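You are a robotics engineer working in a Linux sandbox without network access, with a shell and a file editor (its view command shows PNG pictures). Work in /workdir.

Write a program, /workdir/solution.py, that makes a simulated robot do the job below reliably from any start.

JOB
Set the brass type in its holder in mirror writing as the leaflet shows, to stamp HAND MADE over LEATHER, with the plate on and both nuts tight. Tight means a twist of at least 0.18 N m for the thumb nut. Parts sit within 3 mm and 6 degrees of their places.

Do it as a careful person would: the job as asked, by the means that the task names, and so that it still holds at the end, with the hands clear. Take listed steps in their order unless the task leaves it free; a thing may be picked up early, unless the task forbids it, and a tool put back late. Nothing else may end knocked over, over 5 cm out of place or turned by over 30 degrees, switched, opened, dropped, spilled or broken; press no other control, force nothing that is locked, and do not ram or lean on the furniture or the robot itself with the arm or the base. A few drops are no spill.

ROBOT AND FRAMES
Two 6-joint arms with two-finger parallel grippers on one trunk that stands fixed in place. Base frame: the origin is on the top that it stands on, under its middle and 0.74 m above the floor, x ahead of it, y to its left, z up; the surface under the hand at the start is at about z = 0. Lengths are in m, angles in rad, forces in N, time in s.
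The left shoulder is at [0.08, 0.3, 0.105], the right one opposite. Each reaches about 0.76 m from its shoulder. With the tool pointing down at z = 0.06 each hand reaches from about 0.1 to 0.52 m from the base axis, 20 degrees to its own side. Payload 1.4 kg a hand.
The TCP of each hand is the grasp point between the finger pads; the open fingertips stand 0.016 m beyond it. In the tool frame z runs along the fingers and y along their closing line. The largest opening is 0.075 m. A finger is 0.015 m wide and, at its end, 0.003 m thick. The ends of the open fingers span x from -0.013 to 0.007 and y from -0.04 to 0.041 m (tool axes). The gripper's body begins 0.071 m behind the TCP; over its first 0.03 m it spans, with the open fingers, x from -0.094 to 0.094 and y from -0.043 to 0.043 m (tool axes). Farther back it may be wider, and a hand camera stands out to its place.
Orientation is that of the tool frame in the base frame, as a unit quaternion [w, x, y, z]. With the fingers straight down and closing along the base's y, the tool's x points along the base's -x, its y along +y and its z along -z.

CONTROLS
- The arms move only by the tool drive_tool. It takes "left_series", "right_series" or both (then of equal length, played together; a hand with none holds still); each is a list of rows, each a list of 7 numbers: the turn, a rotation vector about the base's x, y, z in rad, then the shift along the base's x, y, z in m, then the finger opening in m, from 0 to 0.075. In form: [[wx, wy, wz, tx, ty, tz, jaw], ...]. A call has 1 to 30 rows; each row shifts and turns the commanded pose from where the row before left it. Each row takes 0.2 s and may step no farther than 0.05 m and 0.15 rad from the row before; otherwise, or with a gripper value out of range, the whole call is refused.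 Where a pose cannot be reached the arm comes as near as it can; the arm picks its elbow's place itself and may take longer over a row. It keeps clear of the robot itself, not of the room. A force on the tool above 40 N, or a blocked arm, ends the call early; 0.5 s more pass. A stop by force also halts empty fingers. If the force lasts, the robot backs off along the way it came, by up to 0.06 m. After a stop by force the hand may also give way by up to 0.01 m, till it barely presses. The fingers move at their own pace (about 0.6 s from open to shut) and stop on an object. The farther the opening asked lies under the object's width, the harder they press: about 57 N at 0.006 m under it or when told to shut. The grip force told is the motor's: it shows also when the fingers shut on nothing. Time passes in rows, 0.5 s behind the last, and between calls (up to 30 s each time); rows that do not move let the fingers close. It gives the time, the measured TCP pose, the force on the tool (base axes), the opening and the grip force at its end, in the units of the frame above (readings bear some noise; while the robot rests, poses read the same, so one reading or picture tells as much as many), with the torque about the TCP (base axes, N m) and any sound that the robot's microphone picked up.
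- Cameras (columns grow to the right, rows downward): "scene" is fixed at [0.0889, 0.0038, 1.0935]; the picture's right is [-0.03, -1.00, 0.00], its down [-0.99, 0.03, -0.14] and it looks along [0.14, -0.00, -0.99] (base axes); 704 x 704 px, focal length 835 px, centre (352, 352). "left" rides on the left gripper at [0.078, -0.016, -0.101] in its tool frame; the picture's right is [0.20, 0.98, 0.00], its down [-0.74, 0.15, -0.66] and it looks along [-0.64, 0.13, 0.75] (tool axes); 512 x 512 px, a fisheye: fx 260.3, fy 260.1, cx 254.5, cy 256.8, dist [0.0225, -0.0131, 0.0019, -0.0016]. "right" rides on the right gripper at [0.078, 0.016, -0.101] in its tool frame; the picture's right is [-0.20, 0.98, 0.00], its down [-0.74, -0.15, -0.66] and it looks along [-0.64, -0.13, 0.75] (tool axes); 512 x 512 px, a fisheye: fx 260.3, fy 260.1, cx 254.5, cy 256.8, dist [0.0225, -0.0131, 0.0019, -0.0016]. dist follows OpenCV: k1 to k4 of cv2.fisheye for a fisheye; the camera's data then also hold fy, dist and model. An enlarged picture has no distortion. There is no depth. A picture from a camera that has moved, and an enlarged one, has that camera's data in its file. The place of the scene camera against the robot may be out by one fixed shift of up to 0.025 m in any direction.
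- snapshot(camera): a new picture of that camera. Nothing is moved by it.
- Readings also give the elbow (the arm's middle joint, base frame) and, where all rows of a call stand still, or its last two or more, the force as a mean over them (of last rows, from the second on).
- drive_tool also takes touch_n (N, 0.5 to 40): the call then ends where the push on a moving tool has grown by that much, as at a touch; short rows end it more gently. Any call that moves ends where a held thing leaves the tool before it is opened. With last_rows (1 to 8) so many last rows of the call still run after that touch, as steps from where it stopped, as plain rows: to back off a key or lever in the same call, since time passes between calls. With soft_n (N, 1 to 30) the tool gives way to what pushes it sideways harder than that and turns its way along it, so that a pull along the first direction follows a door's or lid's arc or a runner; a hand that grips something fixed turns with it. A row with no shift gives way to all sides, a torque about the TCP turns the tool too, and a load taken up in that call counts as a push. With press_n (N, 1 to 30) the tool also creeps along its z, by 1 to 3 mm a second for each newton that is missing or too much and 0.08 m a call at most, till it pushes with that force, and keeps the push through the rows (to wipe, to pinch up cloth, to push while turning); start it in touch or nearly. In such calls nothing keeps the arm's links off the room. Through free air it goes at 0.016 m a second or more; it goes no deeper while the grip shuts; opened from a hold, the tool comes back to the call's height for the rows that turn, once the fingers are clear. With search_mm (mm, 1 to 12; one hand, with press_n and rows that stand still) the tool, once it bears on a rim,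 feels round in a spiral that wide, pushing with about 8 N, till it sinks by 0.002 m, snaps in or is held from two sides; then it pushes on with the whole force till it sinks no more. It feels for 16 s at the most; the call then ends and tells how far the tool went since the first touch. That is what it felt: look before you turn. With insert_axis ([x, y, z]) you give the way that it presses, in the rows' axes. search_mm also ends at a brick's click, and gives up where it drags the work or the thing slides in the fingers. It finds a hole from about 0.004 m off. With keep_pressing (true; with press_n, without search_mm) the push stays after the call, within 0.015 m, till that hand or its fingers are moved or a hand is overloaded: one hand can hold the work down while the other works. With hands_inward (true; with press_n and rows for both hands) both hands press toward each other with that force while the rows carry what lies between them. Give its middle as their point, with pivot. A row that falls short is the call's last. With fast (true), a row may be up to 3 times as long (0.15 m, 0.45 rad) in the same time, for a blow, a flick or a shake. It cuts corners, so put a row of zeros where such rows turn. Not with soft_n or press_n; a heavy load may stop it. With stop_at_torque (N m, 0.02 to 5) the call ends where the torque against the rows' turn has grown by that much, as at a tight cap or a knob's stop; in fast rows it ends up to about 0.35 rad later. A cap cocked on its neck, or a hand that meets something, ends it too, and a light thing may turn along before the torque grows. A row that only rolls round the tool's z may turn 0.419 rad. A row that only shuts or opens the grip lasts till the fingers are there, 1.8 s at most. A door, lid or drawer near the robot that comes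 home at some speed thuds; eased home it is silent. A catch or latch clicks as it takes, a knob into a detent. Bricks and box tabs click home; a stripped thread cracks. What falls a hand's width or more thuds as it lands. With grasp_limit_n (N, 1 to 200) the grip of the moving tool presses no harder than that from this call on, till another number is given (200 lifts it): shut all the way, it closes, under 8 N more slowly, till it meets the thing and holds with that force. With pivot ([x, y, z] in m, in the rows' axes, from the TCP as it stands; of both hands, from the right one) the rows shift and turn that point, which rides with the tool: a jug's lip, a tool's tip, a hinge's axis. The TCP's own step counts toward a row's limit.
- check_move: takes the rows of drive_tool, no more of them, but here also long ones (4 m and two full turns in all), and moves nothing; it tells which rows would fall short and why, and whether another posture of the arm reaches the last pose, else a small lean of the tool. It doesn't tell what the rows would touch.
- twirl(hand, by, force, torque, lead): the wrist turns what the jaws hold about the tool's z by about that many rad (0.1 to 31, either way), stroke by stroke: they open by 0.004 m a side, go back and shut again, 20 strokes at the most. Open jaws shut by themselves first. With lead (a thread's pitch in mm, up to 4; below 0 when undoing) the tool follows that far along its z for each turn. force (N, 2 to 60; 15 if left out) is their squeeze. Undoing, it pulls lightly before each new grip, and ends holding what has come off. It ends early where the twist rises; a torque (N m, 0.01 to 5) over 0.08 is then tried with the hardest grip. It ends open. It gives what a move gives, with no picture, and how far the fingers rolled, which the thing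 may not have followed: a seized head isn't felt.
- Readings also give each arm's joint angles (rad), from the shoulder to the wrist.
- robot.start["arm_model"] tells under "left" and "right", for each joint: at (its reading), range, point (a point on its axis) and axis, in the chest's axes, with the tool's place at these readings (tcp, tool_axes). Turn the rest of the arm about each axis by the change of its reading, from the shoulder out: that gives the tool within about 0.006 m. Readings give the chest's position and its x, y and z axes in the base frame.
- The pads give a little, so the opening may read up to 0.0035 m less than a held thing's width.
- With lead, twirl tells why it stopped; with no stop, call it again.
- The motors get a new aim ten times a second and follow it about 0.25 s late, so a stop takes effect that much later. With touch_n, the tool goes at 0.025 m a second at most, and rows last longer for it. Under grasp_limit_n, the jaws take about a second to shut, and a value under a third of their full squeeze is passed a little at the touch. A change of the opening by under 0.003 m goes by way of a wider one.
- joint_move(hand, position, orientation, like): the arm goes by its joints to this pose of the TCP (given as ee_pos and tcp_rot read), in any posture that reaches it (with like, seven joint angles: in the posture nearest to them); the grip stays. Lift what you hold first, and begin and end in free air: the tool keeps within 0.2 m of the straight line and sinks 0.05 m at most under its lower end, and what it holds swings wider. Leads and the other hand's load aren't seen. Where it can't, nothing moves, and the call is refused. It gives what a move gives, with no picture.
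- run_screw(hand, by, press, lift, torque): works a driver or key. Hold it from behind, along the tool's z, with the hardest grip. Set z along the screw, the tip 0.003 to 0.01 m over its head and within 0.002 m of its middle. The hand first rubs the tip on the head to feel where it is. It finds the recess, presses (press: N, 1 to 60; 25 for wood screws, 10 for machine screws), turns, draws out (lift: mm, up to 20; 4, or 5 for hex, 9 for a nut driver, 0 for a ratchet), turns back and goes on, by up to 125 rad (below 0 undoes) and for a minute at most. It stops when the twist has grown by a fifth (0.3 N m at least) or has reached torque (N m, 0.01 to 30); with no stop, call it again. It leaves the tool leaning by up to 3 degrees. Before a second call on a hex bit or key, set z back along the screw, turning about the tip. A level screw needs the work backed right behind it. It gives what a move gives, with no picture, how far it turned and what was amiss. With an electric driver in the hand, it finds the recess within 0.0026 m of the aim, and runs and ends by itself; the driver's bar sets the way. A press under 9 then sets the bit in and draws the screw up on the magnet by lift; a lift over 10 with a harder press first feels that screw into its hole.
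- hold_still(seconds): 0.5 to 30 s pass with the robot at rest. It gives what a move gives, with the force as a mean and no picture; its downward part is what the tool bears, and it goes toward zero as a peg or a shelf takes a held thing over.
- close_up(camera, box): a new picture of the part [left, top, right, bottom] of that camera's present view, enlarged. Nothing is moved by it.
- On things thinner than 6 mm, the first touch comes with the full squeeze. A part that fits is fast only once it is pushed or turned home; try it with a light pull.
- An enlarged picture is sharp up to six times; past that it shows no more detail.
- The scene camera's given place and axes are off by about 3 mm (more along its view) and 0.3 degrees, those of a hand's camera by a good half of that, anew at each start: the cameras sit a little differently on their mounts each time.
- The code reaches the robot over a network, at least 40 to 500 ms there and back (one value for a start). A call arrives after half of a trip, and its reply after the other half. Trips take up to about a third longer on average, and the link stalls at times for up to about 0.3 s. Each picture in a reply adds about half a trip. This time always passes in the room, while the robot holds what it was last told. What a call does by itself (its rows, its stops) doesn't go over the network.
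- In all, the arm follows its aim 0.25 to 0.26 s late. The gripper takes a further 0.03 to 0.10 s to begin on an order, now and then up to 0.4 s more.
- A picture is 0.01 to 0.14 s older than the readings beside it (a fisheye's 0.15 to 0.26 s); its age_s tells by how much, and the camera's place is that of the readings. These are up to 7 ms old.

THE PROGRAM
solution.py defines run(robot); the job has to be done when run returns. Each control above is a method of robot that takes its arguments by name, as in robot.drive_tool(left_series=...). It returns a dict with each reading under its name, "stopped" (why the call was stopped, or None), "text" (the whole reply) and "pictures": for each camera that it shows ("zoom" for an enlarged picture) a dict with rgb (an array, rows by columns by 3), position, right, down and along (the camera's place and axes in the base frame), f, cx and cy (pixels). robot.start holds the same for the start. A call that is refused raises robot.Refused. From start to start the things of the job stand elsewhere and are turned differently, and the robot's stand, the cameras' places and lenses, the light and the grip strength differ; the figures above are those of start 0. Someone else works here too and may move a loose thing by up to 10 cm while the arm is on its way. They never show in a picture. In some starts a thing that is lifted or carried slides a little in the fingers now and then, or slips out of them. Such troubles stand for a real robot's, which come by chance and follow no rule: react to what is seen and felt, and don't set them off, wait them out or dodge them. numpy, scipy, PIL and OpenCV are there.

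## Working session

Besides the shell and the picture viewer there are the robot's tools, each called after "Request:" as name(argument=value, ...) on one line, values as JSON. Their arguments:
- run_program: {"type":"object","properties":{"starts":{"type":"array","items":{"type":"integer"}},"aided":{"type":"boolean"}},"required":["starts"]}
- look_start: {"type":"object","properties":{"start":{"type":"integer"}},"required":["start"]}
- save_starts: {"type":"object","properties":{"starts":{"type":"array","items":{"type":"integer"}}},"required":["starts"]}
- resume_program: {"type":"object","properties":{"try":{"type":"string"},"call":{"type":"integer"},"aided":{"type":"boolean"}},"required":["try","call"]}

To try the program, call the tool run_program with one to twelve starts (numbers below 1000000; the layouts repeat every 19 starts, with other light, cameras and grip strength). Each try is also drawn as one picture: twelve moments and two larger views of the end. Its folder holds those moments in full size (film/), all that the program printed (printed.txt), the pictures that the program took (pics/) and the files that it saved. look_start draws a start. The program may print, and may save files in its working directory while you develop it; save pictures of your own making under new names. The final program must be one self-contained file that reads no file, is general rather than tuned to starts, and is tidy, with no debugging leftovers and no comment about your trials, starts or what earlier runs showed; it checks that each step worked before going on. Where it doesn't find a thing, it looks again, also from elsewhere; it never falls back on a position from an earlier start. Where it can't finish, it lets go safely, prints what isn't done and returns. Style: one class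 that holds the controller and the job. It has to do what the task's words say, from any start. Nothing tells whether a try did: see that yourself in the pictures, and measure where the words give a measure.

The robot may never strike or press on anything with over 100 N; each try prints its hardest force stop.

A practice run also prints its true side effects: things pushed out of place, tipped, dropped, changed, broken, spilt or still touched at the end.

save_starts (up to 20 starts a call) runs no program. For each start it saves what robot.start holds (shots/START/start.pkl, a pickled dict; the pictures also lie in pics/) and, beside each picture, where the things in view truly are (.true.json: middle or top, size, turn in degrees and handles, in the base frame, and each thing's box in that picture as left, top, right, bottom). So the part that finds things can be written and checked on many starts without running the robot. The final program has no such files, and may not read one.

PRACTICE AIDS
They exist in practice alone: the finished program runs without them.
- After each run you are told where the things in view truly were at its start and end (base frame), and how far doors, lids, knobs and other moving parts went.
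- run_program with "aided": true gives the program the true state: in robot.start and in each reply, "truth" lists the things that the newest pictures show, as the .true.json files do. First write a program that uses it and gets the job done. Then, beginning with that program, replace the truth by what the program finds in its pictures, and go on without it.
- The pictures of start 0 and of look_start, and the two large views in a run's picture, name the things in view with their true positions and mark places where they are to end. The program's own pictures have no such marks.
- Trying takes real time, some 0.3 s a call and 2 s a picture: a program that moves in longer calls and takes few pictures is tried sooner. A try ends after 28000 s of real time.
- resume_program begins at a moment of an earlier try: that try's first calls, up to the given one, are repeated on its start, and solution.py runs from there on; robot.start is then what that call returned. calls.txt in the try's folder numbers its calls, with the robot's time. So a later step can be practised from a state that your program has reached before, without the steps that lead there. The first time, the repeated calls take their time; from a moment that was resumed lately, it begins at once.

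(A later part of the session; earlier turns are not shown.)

```bash
cd /workdir; ls; wc -l src/*; cat src/head.py src/a_geom.py src/b_parts.py
```

```text
base_dev.py
dev
e1.py
e2.py
e3.py
kin.py
pics
runs
shots
solution.py
src
start0
tools
trk.py
truth_all.txt
   226 src/a_geom.py
    87 src/b_parts.py
   233 src/c_vision.py
   101 src/d_arm.py
   376 src/e_find.py
   180 src/f_hand.py
   222 src/g_motion.py
   436 src/h_look.py
    13 src/head.py
   168 src/i_plan.py
   332 src/j_job.py
  2374 total
import itertools
import math
from types import SimpleNamespace as Record

import cv2
import numpy as np
from scipy import sparse
from scipy.linalg import block_diag
from scipy.optimize import linprog
from scipy.spatial import ConvexHull
from scipy.spatial.transform import Rotation


# ---------------------------------------------------------------- frames and solids

UP = np.array([0.0, 0.0, 1.0])
DOWN = np.diag([-1.0, 1.0, -1.0])       # the tool with its fingers straight down


def changed(record, **fields):
    return Record(**{**vars(record), **fields})


def turn(vector):
    return cv2.Rodrigues(np.asarray(vector, float))[0]


def turn_of(R):
    return Rotation.from_matrix(R).as_rotvec()


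def rx(a):
    c, s = math.cos(a), math.sin(a)
    return np.array([[1, 0, 0], [0, c, -s], [0, s, c]])


def ry(a):
    c, s = math.cos(a), math.sin(a)
    return np.array([[c, 0, s], [0, 1, 0], [-s, 0, c]])


def rz(a):
    c, s = math.cos(a), math.sin(a)
    return np.array([[c, -s, 0], [s, c, 0], [0, 0, 1]])


def pose(R=np.eye(3), p=(0, 0, 0)):
    T = np.eye(4)
    T[:3, :3], T[:3, 3] = R, p
    return T


def shift(x=0.0, y=0.0, z=0.0):
    return pose(p=(x, y, z))


def inv(T):
    return pose(T[:3, :3].T, -T[:3, :3].T @ T[:3, 3])


def apply(T, points):
    return np.asarray(points) @ T[:3, :3].T + T[:3, 3]


def twist(x):
    """The pose for a small shift and turn, six numbers."""
    return pose(turn(x[3:]), x[:3])


def twist_of(T):
    return np.r_[T[:3, 3], turn_of(T[:3, :3])]


def adjoint(T):
    """Carries a twist given in the frame T out into the frame that T is given in."""
    R, A = T[:3, :3], np.zeros((6, 6))
    A[:3, :3] = A[3:, 3:] = R
    A[:3, 3:] = np.cross(T[:3, 3], R.T).T
    return A


def spread(metres, degrees):
    """The covariance of a twist from its standard deviations."""
    return np.diag(np.r_[np.broadcast_to(metres, 3), np.radians(np.broadcast_to(degrees, 3))] ** 2)


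def unit(v):
    return v / (np.linalg.norm(v, axis=-1, keepdims=True) + 1e-12)


def apart(A, B):
    return float(np.linalg.norm(A[:3, 3] - B[:3, 3]))


def angle(a, b):
    return math.acos(np.clip(np.dot(a, b), -1, 1))


def swing(a, b):
    """The least turn that takes the direction a to b."""
    return turn(unit(np.cross(a, b)) * angle(a, b))


def directions(n):
    """That many directions spread evenly over the sphere, from the top down."""
    z, a = np.linspace(1, -1, 2 * n + 1)[1::2], np.arange(n) * np.pi * (3 - math.sqrt(5))
    return np.c_[np.sqrt(1 - z * z)[:, None] * np.c_[np.cos(a), np.sin(a)], z]


def hull(corners):
    """A convex solid, as the rows (normal, offset) of its faces."""
    return np.unique(ConvexHull(np.asarray(corners, float)).equations.round(7), axis=0)


def box_corners(x, y, z):
    return np.array(list(itertools.product(x, y, z)), float)


def box(x, y, z):
    return np.c_[np.r_[-np.eye(3), np.eye(3)], [x[0], y[0], z[0], -x[1], -y[1], -z[1]]]


def ring(radius, n=24, centre=(0, 0)):
    a = np.arange(n) * 2 * np.pi / n
    return np.c_[radius * np.cos(a), radius * np.sin(a)] + centre


def rectangle(half, centre=(0, 0)):
    return np.array([(-1, -1), (1, -1), (1, 1), (-1, 1)]) * half + centre


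def at_height(outline, z):
    return np.c_[outline, np.full(len(outline), z)]


def cylinder(radius, z, centre=(0, 0)):
    return hull(np.vstack([at_height(ring(radius * 1.04, 8, centre), h) for h in z]))


def placed(T, solids, grow=0.0):
    """The solids, given in the frame T, in the outer frame."""
    back = inv(T)
    return [s @ back - [0, 0, 0, grow] for s in solids]


def distance(solids, points):
    """How far each point is from the nearest solid (below zero inside one)."""
    least = np.full(np.shape(points)[:-1], np.inf)
    for s in solids:
        least = np.minimum(least, (points @ s[:, :3].T + s[:, 3]).max(-1))
    return least


def stacked(solids):
    """Many solids in one array, for gaps."""
    faces = max(map(len, solids))
    return np.array([np.resize(s, (faces, 4)) for s in solids], np.float32).transpose(1, 0, 2).copy()


def gaps(stack, points):
    """Like distance, for a stack of solids."""
    return (stack @ np.c_[points, np.ones(len(points))].T.astype(np.float32)).max(0).min(0)


def hidden(solids, points, eye):
    """Which points have one of the solids between them and the eye."""
    out = np.zeros(points.shape[:-1], bool)
    for s in solids:
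        a = points @ s[:, :3].T + s[:, 3]
        b = s[:, :3] @ eye + s[:, 3] - a
        t = -a / np.where(abs(b) < 1e-12, 1e-12, b)
        out |= np.where(b < 0, t, 0).max(-1) < np.where(b >= 0, t, 1).min(-1)
    return out


def loop(outline, z):
    return at_height(np.r_[outline, outline[:1]], z)


def sides(half, z, centre=(0, 0)):
    """The four sides of a rectangle, without its corners."""
    corners = loop(rectangle(half, centre), z)
    return [np.array([a, b]) + unit(np.array([b - a, a - b])) * 0.0008 for a, b in zip(corners, corners[1:])]


def edge_points(lines, step):
    """Points along the lines, with their directions and the number of the line that each is on."""
    points, along, owner = [], [], []
    for k, line in enumerate(lines):
        steps = np.diff(line, axis=0)
        ends = np.cumsum(np.linalg.norm(steps, axis=1))
        n = max(1, round(ends[-1] / step))
        s = (np.arange(n) + 0.5) / n * ends[-1]
        i = np.searchsorted(ends, s)
        along.append(unit(steps[i]))
        points.append(line[i + 1] - along[-1] * (ends[i] - s)[:, None])
        owner.append(np.full(n, k))
    return np.vstack(points), np.vstack(along), np.concatenate(owner)


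def model(solids, step, sharp, blocks=(), radius=0.0, rods=(), sunk=(), openings=(), drawn=()):
    """The edges of a part.

    Blocks have edges rounded by the radius, rods (an axis and a radius) show their two outlines,
    sunk edges show only through one of the openings at z = 0, and drawn ones only from well above.
    """
    rounded, middles = [], []
    for corners in (box_corners(*block) for block in blocks):
        for a, b in itertools.combinations(corners, 2):
            if (a != b).sum() == 1:
                rounded.append(np.array([a, b]) + unit(np.array([b - a, a - b])) * 0.001)
                middles.append(corners.mean(0))
    axes, radii = [axis for axis, _ in rods for _ in "+-"], [s * r for _, r in rods for s in (1, -1)]
    points, along, owner = edge_points([*rounded, *axes, *sharp, *sunk, *drawn], step)
    kind = np.searchsorted(np.cumsum([len(rounded), len(axes), len(sharp), len(sunk)]), owner, "right")
    bulge, k = np.zeros_like(points), kind == 0
    bulge[k] = radius * unit(np.sign(points[k] - np.reshape(middles, (-1, 3))[owner[k]]) * (along[k] == 0))
    aside = np.zeros((len(points), 1))
    aside[kind == 1, 0] = np.array(radii)[owner[kind == 1] - len(rounded)]
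    shafts = [hull(np.r_[at_height(o, -1.0), at_height(o, 1.0)]) for o in openings]
    nearest = np.argmin([distance([s], points) for s in shafts], axis=0) if shafts else 0
    return Record(points=points - (math.sqrt(2) - 1) * bulge, along=along, bulge=bulge, aside=aside, solids=solids,
                  cores=placed(np.eye(4), solids, -0.0004), shafts=shafts, shaft_of=np.where(kind == 3, nearest, -1),
                  drawn=kind == 4)


PER_POINT = ("points", "along", "bulge", "aside", "shaft_of", "drawn")


def without_edges(shape, unwanted):
    return changed(shape, **{name: getattr(shape, name)[~unwanted(shape.points)] for name in PER_POINT})


def with_edges(shape, lines, step, solids):
    """The shape with more sharp edges, and with more solids that hide some of them."""
    more = model(solids, step, lines) if lines else None
    names = PER_POINT if more else ()
    return changed(shape, cores=shape.cores + placed(np.eye(4), solids, -0.0004),
                   **{name: np.concatenate([getattr(shape, name), getattr(more, name)]) for name in names})
# ---------------------------------------------------------------- the parts

# The raised letters as seen from above, as outlines in tenths of a millimetre.
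GLYPHS = {
    "A": ["-9 62 9 62 62 -62 36 -62 22 -28 -22 -28 -36 -62 -62 -62", "0 20 11 -5 -11 -5"],
    "B": ["44 62 0 62 -19 57 -30 45 -34 29 -30 15 -21 4 -36 -5 -44 -25 -39 -44 -24 -58 -5 -62 44 -62",
          "20 39 3 39 -7 33 -7 21 3 13 20 13", "20 -10 -5 -10 -16 -18 -16 -31 -5 -38 20 -38"],
    "D": ["57 62 8 62 -20 56 -40 41 -52 21 -56 0 -52 -21 -40 -41 -20 -56 8 -62 57 -62",
          "33 39 5 39 -15 32 -27 16 -31 0 -27 -16 -15 -32 5 -39 33 -39"],
    "E": ["38 62 -38 62 -38 39 14 39 14 12 -35 12 -35 -11 14 -11 14 -39 -38 -39 -38 -62 38 -62"],
    "F": ["35 62 -35 62 -35 39 10 39 10 14 -35 14 -35 -9 10 -9 10 -62 35 -62"],
    "H": ["53 62 28 62 28 12 -28 12 -28 62 -53 62 -53 -62 -28 -62 -28 -11 28 -11 28 -62 53 -62"],
    "K": ["56 62 31 62 31 16 -11 62 -43 62 10 5 -56 -62 -19 -62 31 -8 31 -62 56 -62"],
    "L": ["38 62 13 62 13 -39 -38 -39 -38 -62 38 -62"],
    "M": ["60 62 35 62 0 18 -35 62 -60 62 -60 -62 -35 -62 -35 24 0 -19 35 24 35 -62 60 -62"],
    "N": ["57 62 36 62 -32 -20 -32 62 -57 62 -57 -62 -36 -62 32 20 32 -62 57 -62"],
    "R": ["49 62 10 62 -11 57 -23 43 -26 26 -21 8 -10 -3 -25 -21 -50 -62 -21 -62 0 -28 12 -15 24 -12 24 -62 49 -62",
          "24 39 8 38 -1 31 -1 20 8 12 24 11"],
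    "T": ["53 62 -53 62 -53 39 -12 39 -12 -62 12 -62 12 39 53 39"],
    "*": ["0 63 -46 0 0 -63 46 0"]}
OUTLINES = {letter: [np.array(o.split(), float).reshape(-1, 2) * 0.983e-4 for o in outlines]
            for letter, outlines in GLYPHS.items()}

# A piece of type: the origin is in its middle, z points to its face and y to the letter's head.
PIECE_BOTTOM, PIECE_FLANGE, PIECE_SHOULDER, PIECE_FACE = -0.0125, -0.0048, 0.01169, 0.0133
PIECE_BLOCKS = [((-0.00782, 0.00782), (-0.00981, 0.00981), (PIECE_BOTTOM, PIECE_FLANGE)),
                ((-0.0078, 0.0078), (-0.00785, 0.00785), (PIECE_FLANGE, PIECE_SHOULDER))]
LETTER_FIELD = box((-0.006, 0.006), (-0.006, 0.006), (PIECE_SHOULDER, PIECE_FACE))
PIECE_CORNERS = np.vstack([box_corners(*block) for block in PIECE_BLOCKS])
PIECES = {letter: without_edges(model([box(*block) for block in PIECE_BLOCKS], 0.001, [], PIECE_BLOCKS, 0.00062,
                                      drawn=sides((0.00729, 0.00729), PIECE_SHOULDER) + [loop(o, PIECE_FACE) for o in outlines]),
                                lambda p: (abs(p[:, 2] - PIECE_FLANGE) < 0.0005) & (abs(p[:, 1]) < 0.007) & (abs(p[:, 0]) > 0.007))
          for letter, outlines in {**OUTLINES, None: []}.items()}

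# The holder: the origin is in the middle of its top, x runs along it and y toward the row with the gap.
SPARES = "BFK"      # the leaflet says that these are left over
ROWS = {0.017: "HAND MADE"[::-1], -0.017: "*LEATHER*"[::-1]}
POCKETS = {(0.019 * (k - 4), y): letter for y, row in ROWS.items() for k, letter in enumerate(row) if letter != " "}
POCKET_HALF, POCKET_DEPTH = (0.0085, 0.0105), 0.008
STUDS, STUD_HEIGHT = [(-0.122, 0.0), (0.122, 0.0)], 0.013
HOLDER_HALF, HOLDER_THICKNESS = (0.14, 0.033), 0.017
HOLDER = model([box((-0.14, 0.14), (-0.033, 0.033), (-HOLDER_THICKNESS, 0))]
               + [cylinder(0.003, (0, STUD_HEIGHT - 0.001), c) for c in STUDS], 0.003,
               sides(HOLDER_HALF, 0) + sides(HOLDER_HALF, -HOLDER_THICKNESS)
               + [side for c in POCKETS for side in sides(POCKET_HALF, 0, c)]
               + [loop(ring(0.002, centre=c), STUD_HEIGHT) for c in STUDS],
               rods=[(at_height([c, c], (0.001, 0.011)), 0.003) for c in STUDS],
               sunk=[side for c in POCKETS for side in sides(POCKET_HALF, -POCKET_DEPTH, c)],
               openings=[rectangle(POCKET_HALF, c) for c in POCKETS])

MIDDLE_POCKET = model([], 0.001, sides(POCKET_HALF, 0, (0, -0.017))[::2])      # the row opposite has its gap here

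# The plate: the origin is in the middle of its top.
PLATE_HALF, PLATE_THICKNESS, WINDOW_HALF = (0.138, 0.0292), 0.004, (0.0855, 0.00915)
PLATE_BARS = [rectangle((0.138, 0.00785))] + [r for s in (1, -1) for r in (rectangle((0.02625, 0.0292), (s * 0.11175, 0)),
                                                                           rectangle((0.138, 0.0015), (0, s * 0.0277)))]
PLATE_OUTLINES = [rectangle(PLATE_HALF)] + [rectangle(WINDOW_HALF, (0, y)) for y in ROWS] \
    + [ring(0.0038, centre=c) for c in STUDS]
PLATE = model([hull(np.r_[at_height(bar, 0), at_height(bar, -PLATE_THICKNESS)]) for bar in PLATE_BARS], 0.003,
              [loop(o, z) for o in PLATE_OUTLINES for z in (0, -PLATE_THICKNESS)])

# A thumb nut: the origin is in its middle.
NUT_RADIUS, NUT_HALF = 0.01275, 0.0051
NUT_RIMS = [(NUT_RADIUS, 0.00425), (0.0119, NUT_HALF), (0.00395, NUT_HALF)]
NUT_CORNERS = np.vstack([at_height(ring(r), s * z) for r, z in NUT_RIMS[:2] for s in (1, -1)])
NUT = model([hull(NUT_CORNERS)], 0.0011, [loop(ring(r, 48), s * z) for r, z in NUT_RIMS for s in (1, -1)],
            rods=[(at_height([(0, 0)] * 2, (-0.004, 0.004)), NUT_RADIUS)])
NUT_KNURLED = with_edges(NUT, [at_height([xy, xy], (-0.004, 0.004)) for xy in ring(NUT_RADIUS)], 0.0011, [])
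NUT_FACES = without_edges(NUT, lambda p: abs(p[:, 2]) < 0.005)

# The slab that the work lies on: the origin is in the middle of its top, x runs along it.
SLAB_HALF, SLAB_TOP = (0.349, 0.1243), 0.012
SLAB = model([box((-0.35, 0.35), (-0.125, 0.125), (-SLAB_TOP, 0))], 0.008, sides(SLAB_HALF, 0))
BARS = [box((x - 0.004, x + 0.004), (0.035, 0.115), (0, 0.011)) for x in (-0.1, 0.1)]     # the plate starts on these
PLATE_ON_BARS = 0.027

# The leaflet's board: the origin is in the middle of its foot, x runs along the foot and y points behind it.
LEAFLET_LEAN = pose(rx(np.radians(-28)))
LEAFLET_CORNERS = apply(LEAFLET_LEAN, box_corners((-0.21, 0.21), (0.001,), (0, 0.305)))
LEAFLET = model([hull(np.r_[LEAFLET_CORNERS, box_corners((-0.21, 0.21), (0.29,), (0,))])], 0.008,
                [apply(LEAFLET_LEAN @ pose(rx(np.pi / 2)), side)
                 for half, middle in (((0.21, 0.1525), 0.1525), ((0.19, 0.044), 0.076), ((0.19, 0.045), 0.207))
                 for side in sides(half, 0, (0, middle))])

# The ways in which the small parts can lie at rest.
PIECE_RESTS = [np.eye(3), ry(np.pi / 2), rx(np.radians(97)), rx(np.pi)]
NUT_RESTS = [np.eye(3), rx(np.pi / 2)]
```

```bash
cd /workdir; cat src/c_vision.py src/d_arm.py
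```

```text
# ---------------------------------------------------------------- fitting models to pictures

def view_of(picture):
    """A picture with its camera; the camera's pose is the one that was read until it is corrected."""
    u, _, vt = np.linalg.svd(np.c_[picture["right"], picture["down"], picture["along"]])
    rgb, read = np.asarray(picture["rgb"]), pose(u @ vt, picture["position"])
    return Record(rgb=rgb, smooth=cv2.GaussianBlur(rgb.astype(np.float32), (0, 0), 0.7), size=np.array(rgb.shape[1::-1]),
                  read=read, pose=read, blockers=[], decoys=[], glare=True, dist=picture.get("dist"),
                  focal=np.array([picture["f"], picture.get("fy", picture["f"])]),
                  centre=np.array([picture["cx"], picture["cy"]]) - 0.5)


def pixels(view, points):
    points = (points - view.pose[:3, 3]) @ view.pose[:3, :3]
    xy, z = points[..., :2], points[..., 2:]
    if view.dist is None:
        return view.centre + view.focal * xy / np.maximum(z, 1e-3)
    r = np.linalg.norm(xy, axis=-1, keepdims=True) + 1e-12
    t = np.arctan2(r, z)
    return view.centre + view.focal * xy / r * t * np.polyval([*view.dist[::-1], 1], np.minimum(t, 1.3) ** 2)


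def in_view(view, uv, border=4):
    return ((uv > border) & (uv < view.size - border)).all(-1)


def in_sight(view, points, border=4):
    return in_view(view, pixels(view, points), border) & ~hidden(view.blockers, points, view.pose[:3, 3])


def covered(view, solids, points):
    """Which points are in line with one of the solids, before or behind it."""
    return hidden(solids, 2 * points - view.pose[:3, 3], view.pose[:3, 3])


def pixel_size(view, point):
    """The width of a pixel at this point, in metres."""
    return (point - view.pose[:3, 3]) @ view.pose[:3, 2] / view.focal[0]


def along_ray(view, point, z):
    """Where the ray through the point has the height z."""
    eye = view.pose[:3, 3]
    return eye + (point - eye) * (z - eye[2]) / (point[2] - eye[2])


def in_frame(view, T):
    """The view with the world moved by T."""
    return changed(view, pose=T @ view.pose, blockers=placed(T, view.blockers))


def sample(image, uv):
    uv = uv.astype(np.float32)
    return cv2.remap(image, uv[..., 0], uv[..., 1], cv2.INTER_LINEAR, borderMode=cv2.BORDER_REPLICATE)


def grid_on(plane, low, high, cell):
    """Points on a plane, in columns along its x and rows along its y."""
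    x, y = np.meshgrid(np.arange(low[0], high[0], cell), np.arange(low[1], high[1], cell))
    return apply(plane, np.dstack([x, y, 0 * x]))


def flatten(view, plane, low, high, cell, masks=()):
    """The picture laid out on a plane's grid, and which cells it shows past these solids."""
    points = grid_on(plane, low, high, cell)
    uv, blur = pixels(view, points), 0.4 * cell / max(pixel_size(view, points.mean((0, 1))), cell / 20)
    image = cv2.GaussianBlur(view.smooth, (0, 0), blur) if blur > 0.6 else view.smooth
    return sample(image, uv), in_view(view, uv, 1) & ~hidden(masks, points, view.pose[:3, 3])


def seen_edges(view, shape, T):
    """The model's edge points in sight, their directions, and how exactly each can be placed."""
    eye, bulge = apply(inv(T), view.pose[:3, 3]), shape.bulge
    across = unit(np.cross(shape.along, eye - shape.points))
    outward = (across * unit(bulge)).sum(1, keepdims=True)
    outline = abs(outward) > 0.7
    exact = (abs(outward[:, 0]) > 0.9) | ~bulge.any(1)      # beside a face seen edge-on, metal mirrors what is behind
    radius = np.linalg.norm(bulge, axis=1, keepdims=True)
    points = shape.points + outline * (radius * np.sign(outward) * across - bulge) + shape.aside * across
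    seen = ~hidden(shape.cores, points, eye) & (abs((unit(eye - points) * shape.along).sum(1)) < 0.97)
    seen &= ~shape.drawn | (unit(eye - points)[:, 2] > 0.2)
    for k, shaft in enumerate(shape.shafts):
        sunk = shape.shaft_of == k
        p = points[sunk]
        seen[sunk] = distance([shaft], p + (eye - p) * p[:, 2:] / (p[:, 2:] - eye[2])) < -0.0003
    seen[seen] = in_sight(view, apply(T, points[seen]))
    return points[seen], shape.along[seen], np.where(exact[seen], 1.0, 0.1)


def edge_maps(image, shown):
    """For eight directions, how clearly an edge runs that way at each cell (0 to 1)."""
    root = np.sqrt(image + 10)
    gx, gy = (cv2.Sobel(root, cv2.CV_32F, *d) / 4 for d in ((1, 0), (0, 1)))
    xx, xy, yy = (gx * gx).sum(2), (gx * gy).sum(2), (gy * gy).sum(2)
    shown = cv2.erode(shown.astype(np.uint8), np.ones((3, 3)))
    maps = []
    for a in np.arange(8) * np.pi / 8:
        lead = np.maximum(math.cos(2 * a) * (yy - xx) - 2 * math.sin(2 * a) * xy, 0)
        maps.append(cv2.GaussianBlur(shown * (lead / (xx + yy + 0.12)) ** 2, (0, 0), 0.8))
    return np.array(maps, np.float32)


def way_of(steps):
    """Which of the edge maps' directions each step has."""
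    return np.round(np.arctan2(steps[:, 1], steps[:, 0]) * 8 / np.pi).astype(int) % 8


def search(view, shape, poses, reach, cell, keep=4, most=120, alone=0.0, masks=()):
    """Slides each pose by up to reach, level with the first; gives the best few as (score, pose).

    With alone, a place scores by how much better it fits than those that far from it.
    """
    level, eye = shift(z=poses[0][2, 3]), view.pose[:3, 3]

    def drop(p):
        return (p + (eye - p) * (p[:, 2:] - level[2, 3]) / np.minimum(p[:, 2:] - eye[2], -0.01))[:, :2]

    drawn = []
    for T in poses:
        points, along, _ = seen_edges(view, shape, T)
        if len(points) >= 12:
            pick = np.linspace(0, len(points) - 1, min(most, len(points))).astype(int)
            p = drop(apply(T, points[pick]))
            d = drop(apply(T, points[pick] + 1e-4 * along[pick])) - p
            drawn.append((T, p, way_of(d)))
    if not drawn:
        return []
    n = int(reach / cell)
    spots = np.vstack([p for _, p, _ in drawn])
    low, high = spots.min(0) - n * cell, spots.max(0) + (n + 2) * cell
    if (high - low).max() > 1500 * cell:
        return []
    maps, found = edge_maps(*flatten(view, level, low, high, cell, masks)), []
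    for T, p, ways in drawn:
        scores = np.zeros((2 * n + 1, 2 * n + 1), np.float32)
        for way, (i, j) in zip(ways, np.round((p - low) / cell).astype(int)):
            scores += maps[way, j - n:j + n + 1, i - n:i + n + 1]
        stretch = (eye[2] - T[2, 3]) / (eye[2] - level[2, 3]) * cell
        if alone:
            m = round(alone / cell)
            wide = np.pad(cv2.dilate(scores, np.ones((3, 3))), m, "edge")
            scores -= np.max([wide[j:j + 2 * n + 1, i:i + 2 * n + 1]
                              for i, j in np.round(ring(m, 24, (m, m))).astype(int)], axis=0)
        _, score, _, (i, j) = cv2.minMaxLoc(scores)
        found.append((score / len(p), shift((i - n) * stretch, (j - n) * stretch) @ T))
    best, some = [], shape.points[::9]
    for score, T in sorted(found, key=lambda f: -f[0]):
        if len(best) < keep and all(abs(apply(T, some) - apply(B, some)).max() > 5 * cell for _, B in best):
            best.append((score, T))
    return best


def crowding(points, radius):
    """For each point, about how many of them lie within the radius."""
    return np.exp(-(np.linalg.norm(points[:, None] - points, axis=2) / radius) ** 2).sum(1)


def evidence(view, shape, T):
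    """The length of the model's edges that the picture shows, less that of the missing ones, in points.

    Edges that overlap count once, and those in line with a decoy half.
    """
    points, along, exact = seen_edges(view, shape, T)
    offset, clear, _, _ = measure_edges(view, T, points, along, exact, 0.0003)
    found = (abs(offset) < 0.0003 + 0.0002 * (1 - exact)) * np.minimum(clear / 0.3, 1)
    points = apply(T, points)
    crowd = crowding(pixels(view, points), 0.0008 / pixel_size(view, T[:3, 3])) * (1 + covered(view, view.decoys, points))
    return float(((1.6 * found - 0.6) / crowd).sum())


def measure_edges(view, T, points, along, exact, width):
    """For each point: how far off the nearest edge lies (m), how clear and exact it is, and how a twist moves it."""
    if not len(points):
        return np.zeros(0), np.zeros(0), np.zeros(0), np.zeros((0, 6))
    uv = pixels(view, apply(T, points))
    slope = np.stack([pixels(view, apply(T, points + 1e-6 * e)) - uv for e in np.eye(3)], 2) * 1e6
    tangent = unit(np.einsum("nij,nj->ni", slope, along))
    normal = tangent[:, ::-1] * [-1, 1]
    pull = np.einsum("ni,nij->nj", normal, slope)
    size = pixel_size(view, apply(T, points.mean(0)))
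    sigma = max(width / size, 1.0)
    step = max(0.5, sigma / 5)
    s = np.arange(-14, 15) * step
    line = uv[:, None] + s[:, None] * normal[:, None]
    profile = sum(sample(view.smooth, line + k * step * tangent[:, None]) for k in (-3, -1, 1, 3)) / 4
    rise = np.linalg.norm(profile[:, 2:] - profile[:, :-2], axis=2)
    strength = rise[:, 1:-1] / np.sqrt(profile[:, 2:-2].max(2) + 10)
    peak = (rise[:, 1:-1] >= rise[:, :-2]) & (rise[:, 1:-1] > rise[:, 2:])
    clear = peak * strength ** 2 / (strength ** 2 + 0.5 ** 2)
    k, n = (clear * np.exp(-0.5 * (s[2:-2] / sigma) ** 2)).argmax(1), np.arange(len(uv))
    a, b, c = rise[n, k], rise[n, k + 1], rise[n, k + 2]
    offset = s[k + 2] + step * np.clip(0.5 * (a - c) / np.minimum(a - 2 * b + c, -1e-6), -1, 1)
    return offset * size, clear[n, k], exact, np.c_[pull, np.cross(points, pull)] * size


def refine(views, shape, T, prior, width, expected=None):
    """Draws the model on to the edges in the views, from up to about width away.

    prior is the covariance of the pose round expected. Gives the pose, its covariance
    and the share of the model's edges that were found.
    """
    expected = T if expected is None else expected
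    fine = max(0.00018, min(pixel_size(v, T[:3, 3]) for v in views))
    widths, stiffness = np.geomspace(max(width, fine), fine, 5), np.linalg.inv(prior)
    for w in [widths[0], *widths, fine]:
        offset, clear, exact, J = map(np.concatenate,
                                      zip(*(measure_edges(v, T, *seen_edges(v, shape, T), w) for v in views)))
        if len(offset) < 12:
            return Record(pose=T, cov=prior, share=0.0, count=0)
        x, away = np.zeros(6), twist_of(inv(T) @ expected)
        for _ in range(4):
            trust = clear * (exact if w < 0.0005 else 1) / (1 + ((offset - J @ x) / (0.7 * w)) ** 2) ** 2 / w ** 2
            information = J.T @ (J * trust[:, None]) + stiffness
            x = np.linalg.solve(information, J.T @ (trust * offset) + stiffness @ away)
        T = T @ twist(x)
    found = (abs(offset - J @ x) < 1.2 * fine + 0.0003 * (1 - exact)) * np.minimum(clear / 0.3, 1)
    return Record(pose=T, cov=np.linalg.inv(information), share=float(found.mean()), count=len(offset))


def best_of(fits):
    return max(fits, key=lambda fit: fit.share, default=Record(share=0.0))


def upright_spread(T, metres, degrees):
    """A covariance given along the world's axes, for a part with the pose T."""
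    A = adjoint(pose(T[:3, :3].T))
    return A @ spread(metres, degrees) @ A.T


def sighted_spread(view, T, across, along, degrees):
    """A covariance given across and along the line of sight, for a part with the pose T."""
    A = adjoint(pose(T[:3, :3].T @ swing(UP, unit(view.pose[:3, 3] - T[:3, 3]))))
    return A @ spread((across, across, along), degrees) @ A.T
# ---------------------------------------------------------------- the arms
# Joint angles are zero with the upper arm upright, the forearm level and the fingers down.

SIDE = {"left": 1, "right": -1}
LINKS = np.array([(0.06, 0.3, 0.064), (0.02, 0, 0.041), (0, 0, 0.264), (0.245, 0, 0.06), (0, 0, -0.074), (0, 0, 0)])
JOINT_TURNS = (rz, ry, ry, ry, rx, rz)
WRIST_TO_TCP = np.array([-0.0441, 0, -0.1663])
LOWEST = np.array([-2.58, -1.536, -1.536, -3.107, -1.536, -2.059])
HIGHEST = np.array([2.58, 2.059, 1.483, -0.035, 1.536, 2.059])
EASY_REACH = np.maximum(LOWEST + 0.1, (-9, -9, -0.9, -9, -9, -9)), HIGHEST - 0.1
# How far the true arm may be from its readings: joint zeros, sag, its base, its camera's mount.
JOINT_ERROR, SAG, BASE_ERROR, MOUNT_ERROR = slice(0, 6), slice(6, 9), slice(9, 15), slice(15, 21)
ERROR_SPREAD = np.r_[[0.035] * 6, [0.02] * 3, [0.018] * 3, [0.02] * 3, [0.0015] * 3, [0.004] * 3]


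def joint_frames(side, q):
    """The places of the six joints, and the tool's pose."""
    R, p, places = np.eye(3), np.zeros(3), []
    for link, joint_turn, a in zip(LINKS * [1, side, 1], JOINT_TURNS, q):
        p = p + R @ link
        R = R @ joint_turn(a)
        places.append(p)
    return np.array(places), pose(R @ DOWN, p + R @ WRIST_TO_TCP)


def joint_angles(side, T):
    """The joint angles for a pose of the tool; beyond its reach, those of the stretched arm."""
    M = T[:3, :3] @ DOWN
    x, y, z = T[:3, 3] - M @ WRIST_TO_TCP - (0.06, 0.3 * side, 0.105)
    heading = math.atan2(y, x)
    N = rz(-heading) @ M
    pitch = math.atan2(N[0, 2], N[2, 2])
    r, z = math.hypot(x, y) - 0.02 + 0.074 * math.sin(pitch), z + 0.074 * math.cos(pitch)
    upper, fore = 0.264, math.hypot(0.245, 0.06)
    bend = math.acos(min(1, max(-1, (r * r + z * z - upper ** 2 - fore ** 2) / (2 * upper * fore))))
    shoulder = math.atan2(r, z) - math.atan2(fore * math.sin(bend), upper + fore * math.cos(bend))
    elbow = bend - math.atan2(0.245, 0.06)
    return np.array([heading, shoulder, elbow, pitch - shoulder - elbow, math.asin(-N[1, 2]),
                     math.atan2(N[1, 0], N[1, 1])])


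def joint_error(q, error):
    """How far the joints truly are from their readings q."""
    pitch = q[1] + q[2] + q[3]
    hand = -0.15 * math.sin(pitch)
    forearm = 0.245 * math.cos(q[1] + q[2]) + 0.06 * math.sin(q[1] + q[2]) + hand
    levers = np.array([0.264 * math.sin(q[1]) + forearm - 0.35, forearm - 0.2, hand])
    return error[JOINT_ERROR] + np.r_[0, error[SAG] * levers, 0, 0]


def true_tool(arm, q, error=None):
    error = arm.error if error is None else error
    return twist(error[BASE_ERROR]) @ joint_frames(arm.side, q + joint_error(q, error))[1]


def true_camera(arm, q, error=None):
    error = arm.error if error is None else error
    return true_tool(arm, q, error) @ arm.mount @ twist(error[MOUNT_ERROR])


def readings_for(arm, T):
    """The joint readings at which the tool truly has the pose T."""
    q = joint_angles(arm.side, arm.from_world @ T)
    return q - joint_error(q, arm.error)


def leeway(q):
    """How far the arm is from its nearest limit, in rad."""
    return min((q - LOWEST).min(), (HIGHEST - q).min(), q[2] + 1.0)


def slopes(function, x):
    """A function's value and its derivatives."""
    value = function(x)
    return value, np.transpose([function(x + 1e-6 * e) - value for e in np.eye(len(x))]) * 1e6


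def sighting_error(arm, q, mark, seen, x):
    """The twist between a landmark as seen and as the arm's and the landmark's errors x have it."""
    return twist_of(inv(seen) @ inv(true_camera(arm, q, x[:-6])) @ mark.pose @ twist(x[-6:]))


def solve_arm(arm, marks, sightings):
    """Sets the arm's errors from sightings of landmarks; tells which of the sightings agree with them."""
    n = len(ERROR_SPREAD)
    prior = block_diag(np.diag(ERROR_SPREAD ** -2.0), *[np.linalg.inv(m.cov) for m in marks])
    x = np.r_[arm.error, np.zeros(6 * len(marks))]
    for tolerance in (1e6, 1e4, 300, 60, 20, 20):
        information, pull, agree = prior.copy(), -prior @ x, []
        for q, k, fit in sightings:
            slots = np.r_[:n, n + 6 * k:n + 6 * k + 6]
            error, J = slopes(lambda y: sighting_error(arm, q, marks[k], fit.pose, y), x[slots])
            A = adjoint(inv(fit.pose) @ inv(arm.mount))
            weight = np.linalg.inv(16 * fit.cov + A @ spread(0.0005, 0.15) @ A.T)
            agree.append(error @ weight @ error < 40)
            weight /= 1 + error @ weight @ error / tolerance
            information[np.ix_(slots, slots)] += J.T @ weight @ J
            pull[slots] -= J.T @ weight @ error
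        x += np.linalg.solve(information, pull)
    arm.error, arm.from_world = x[:n], inv(twist(x[BASE_ERROR]))
    return agree
```

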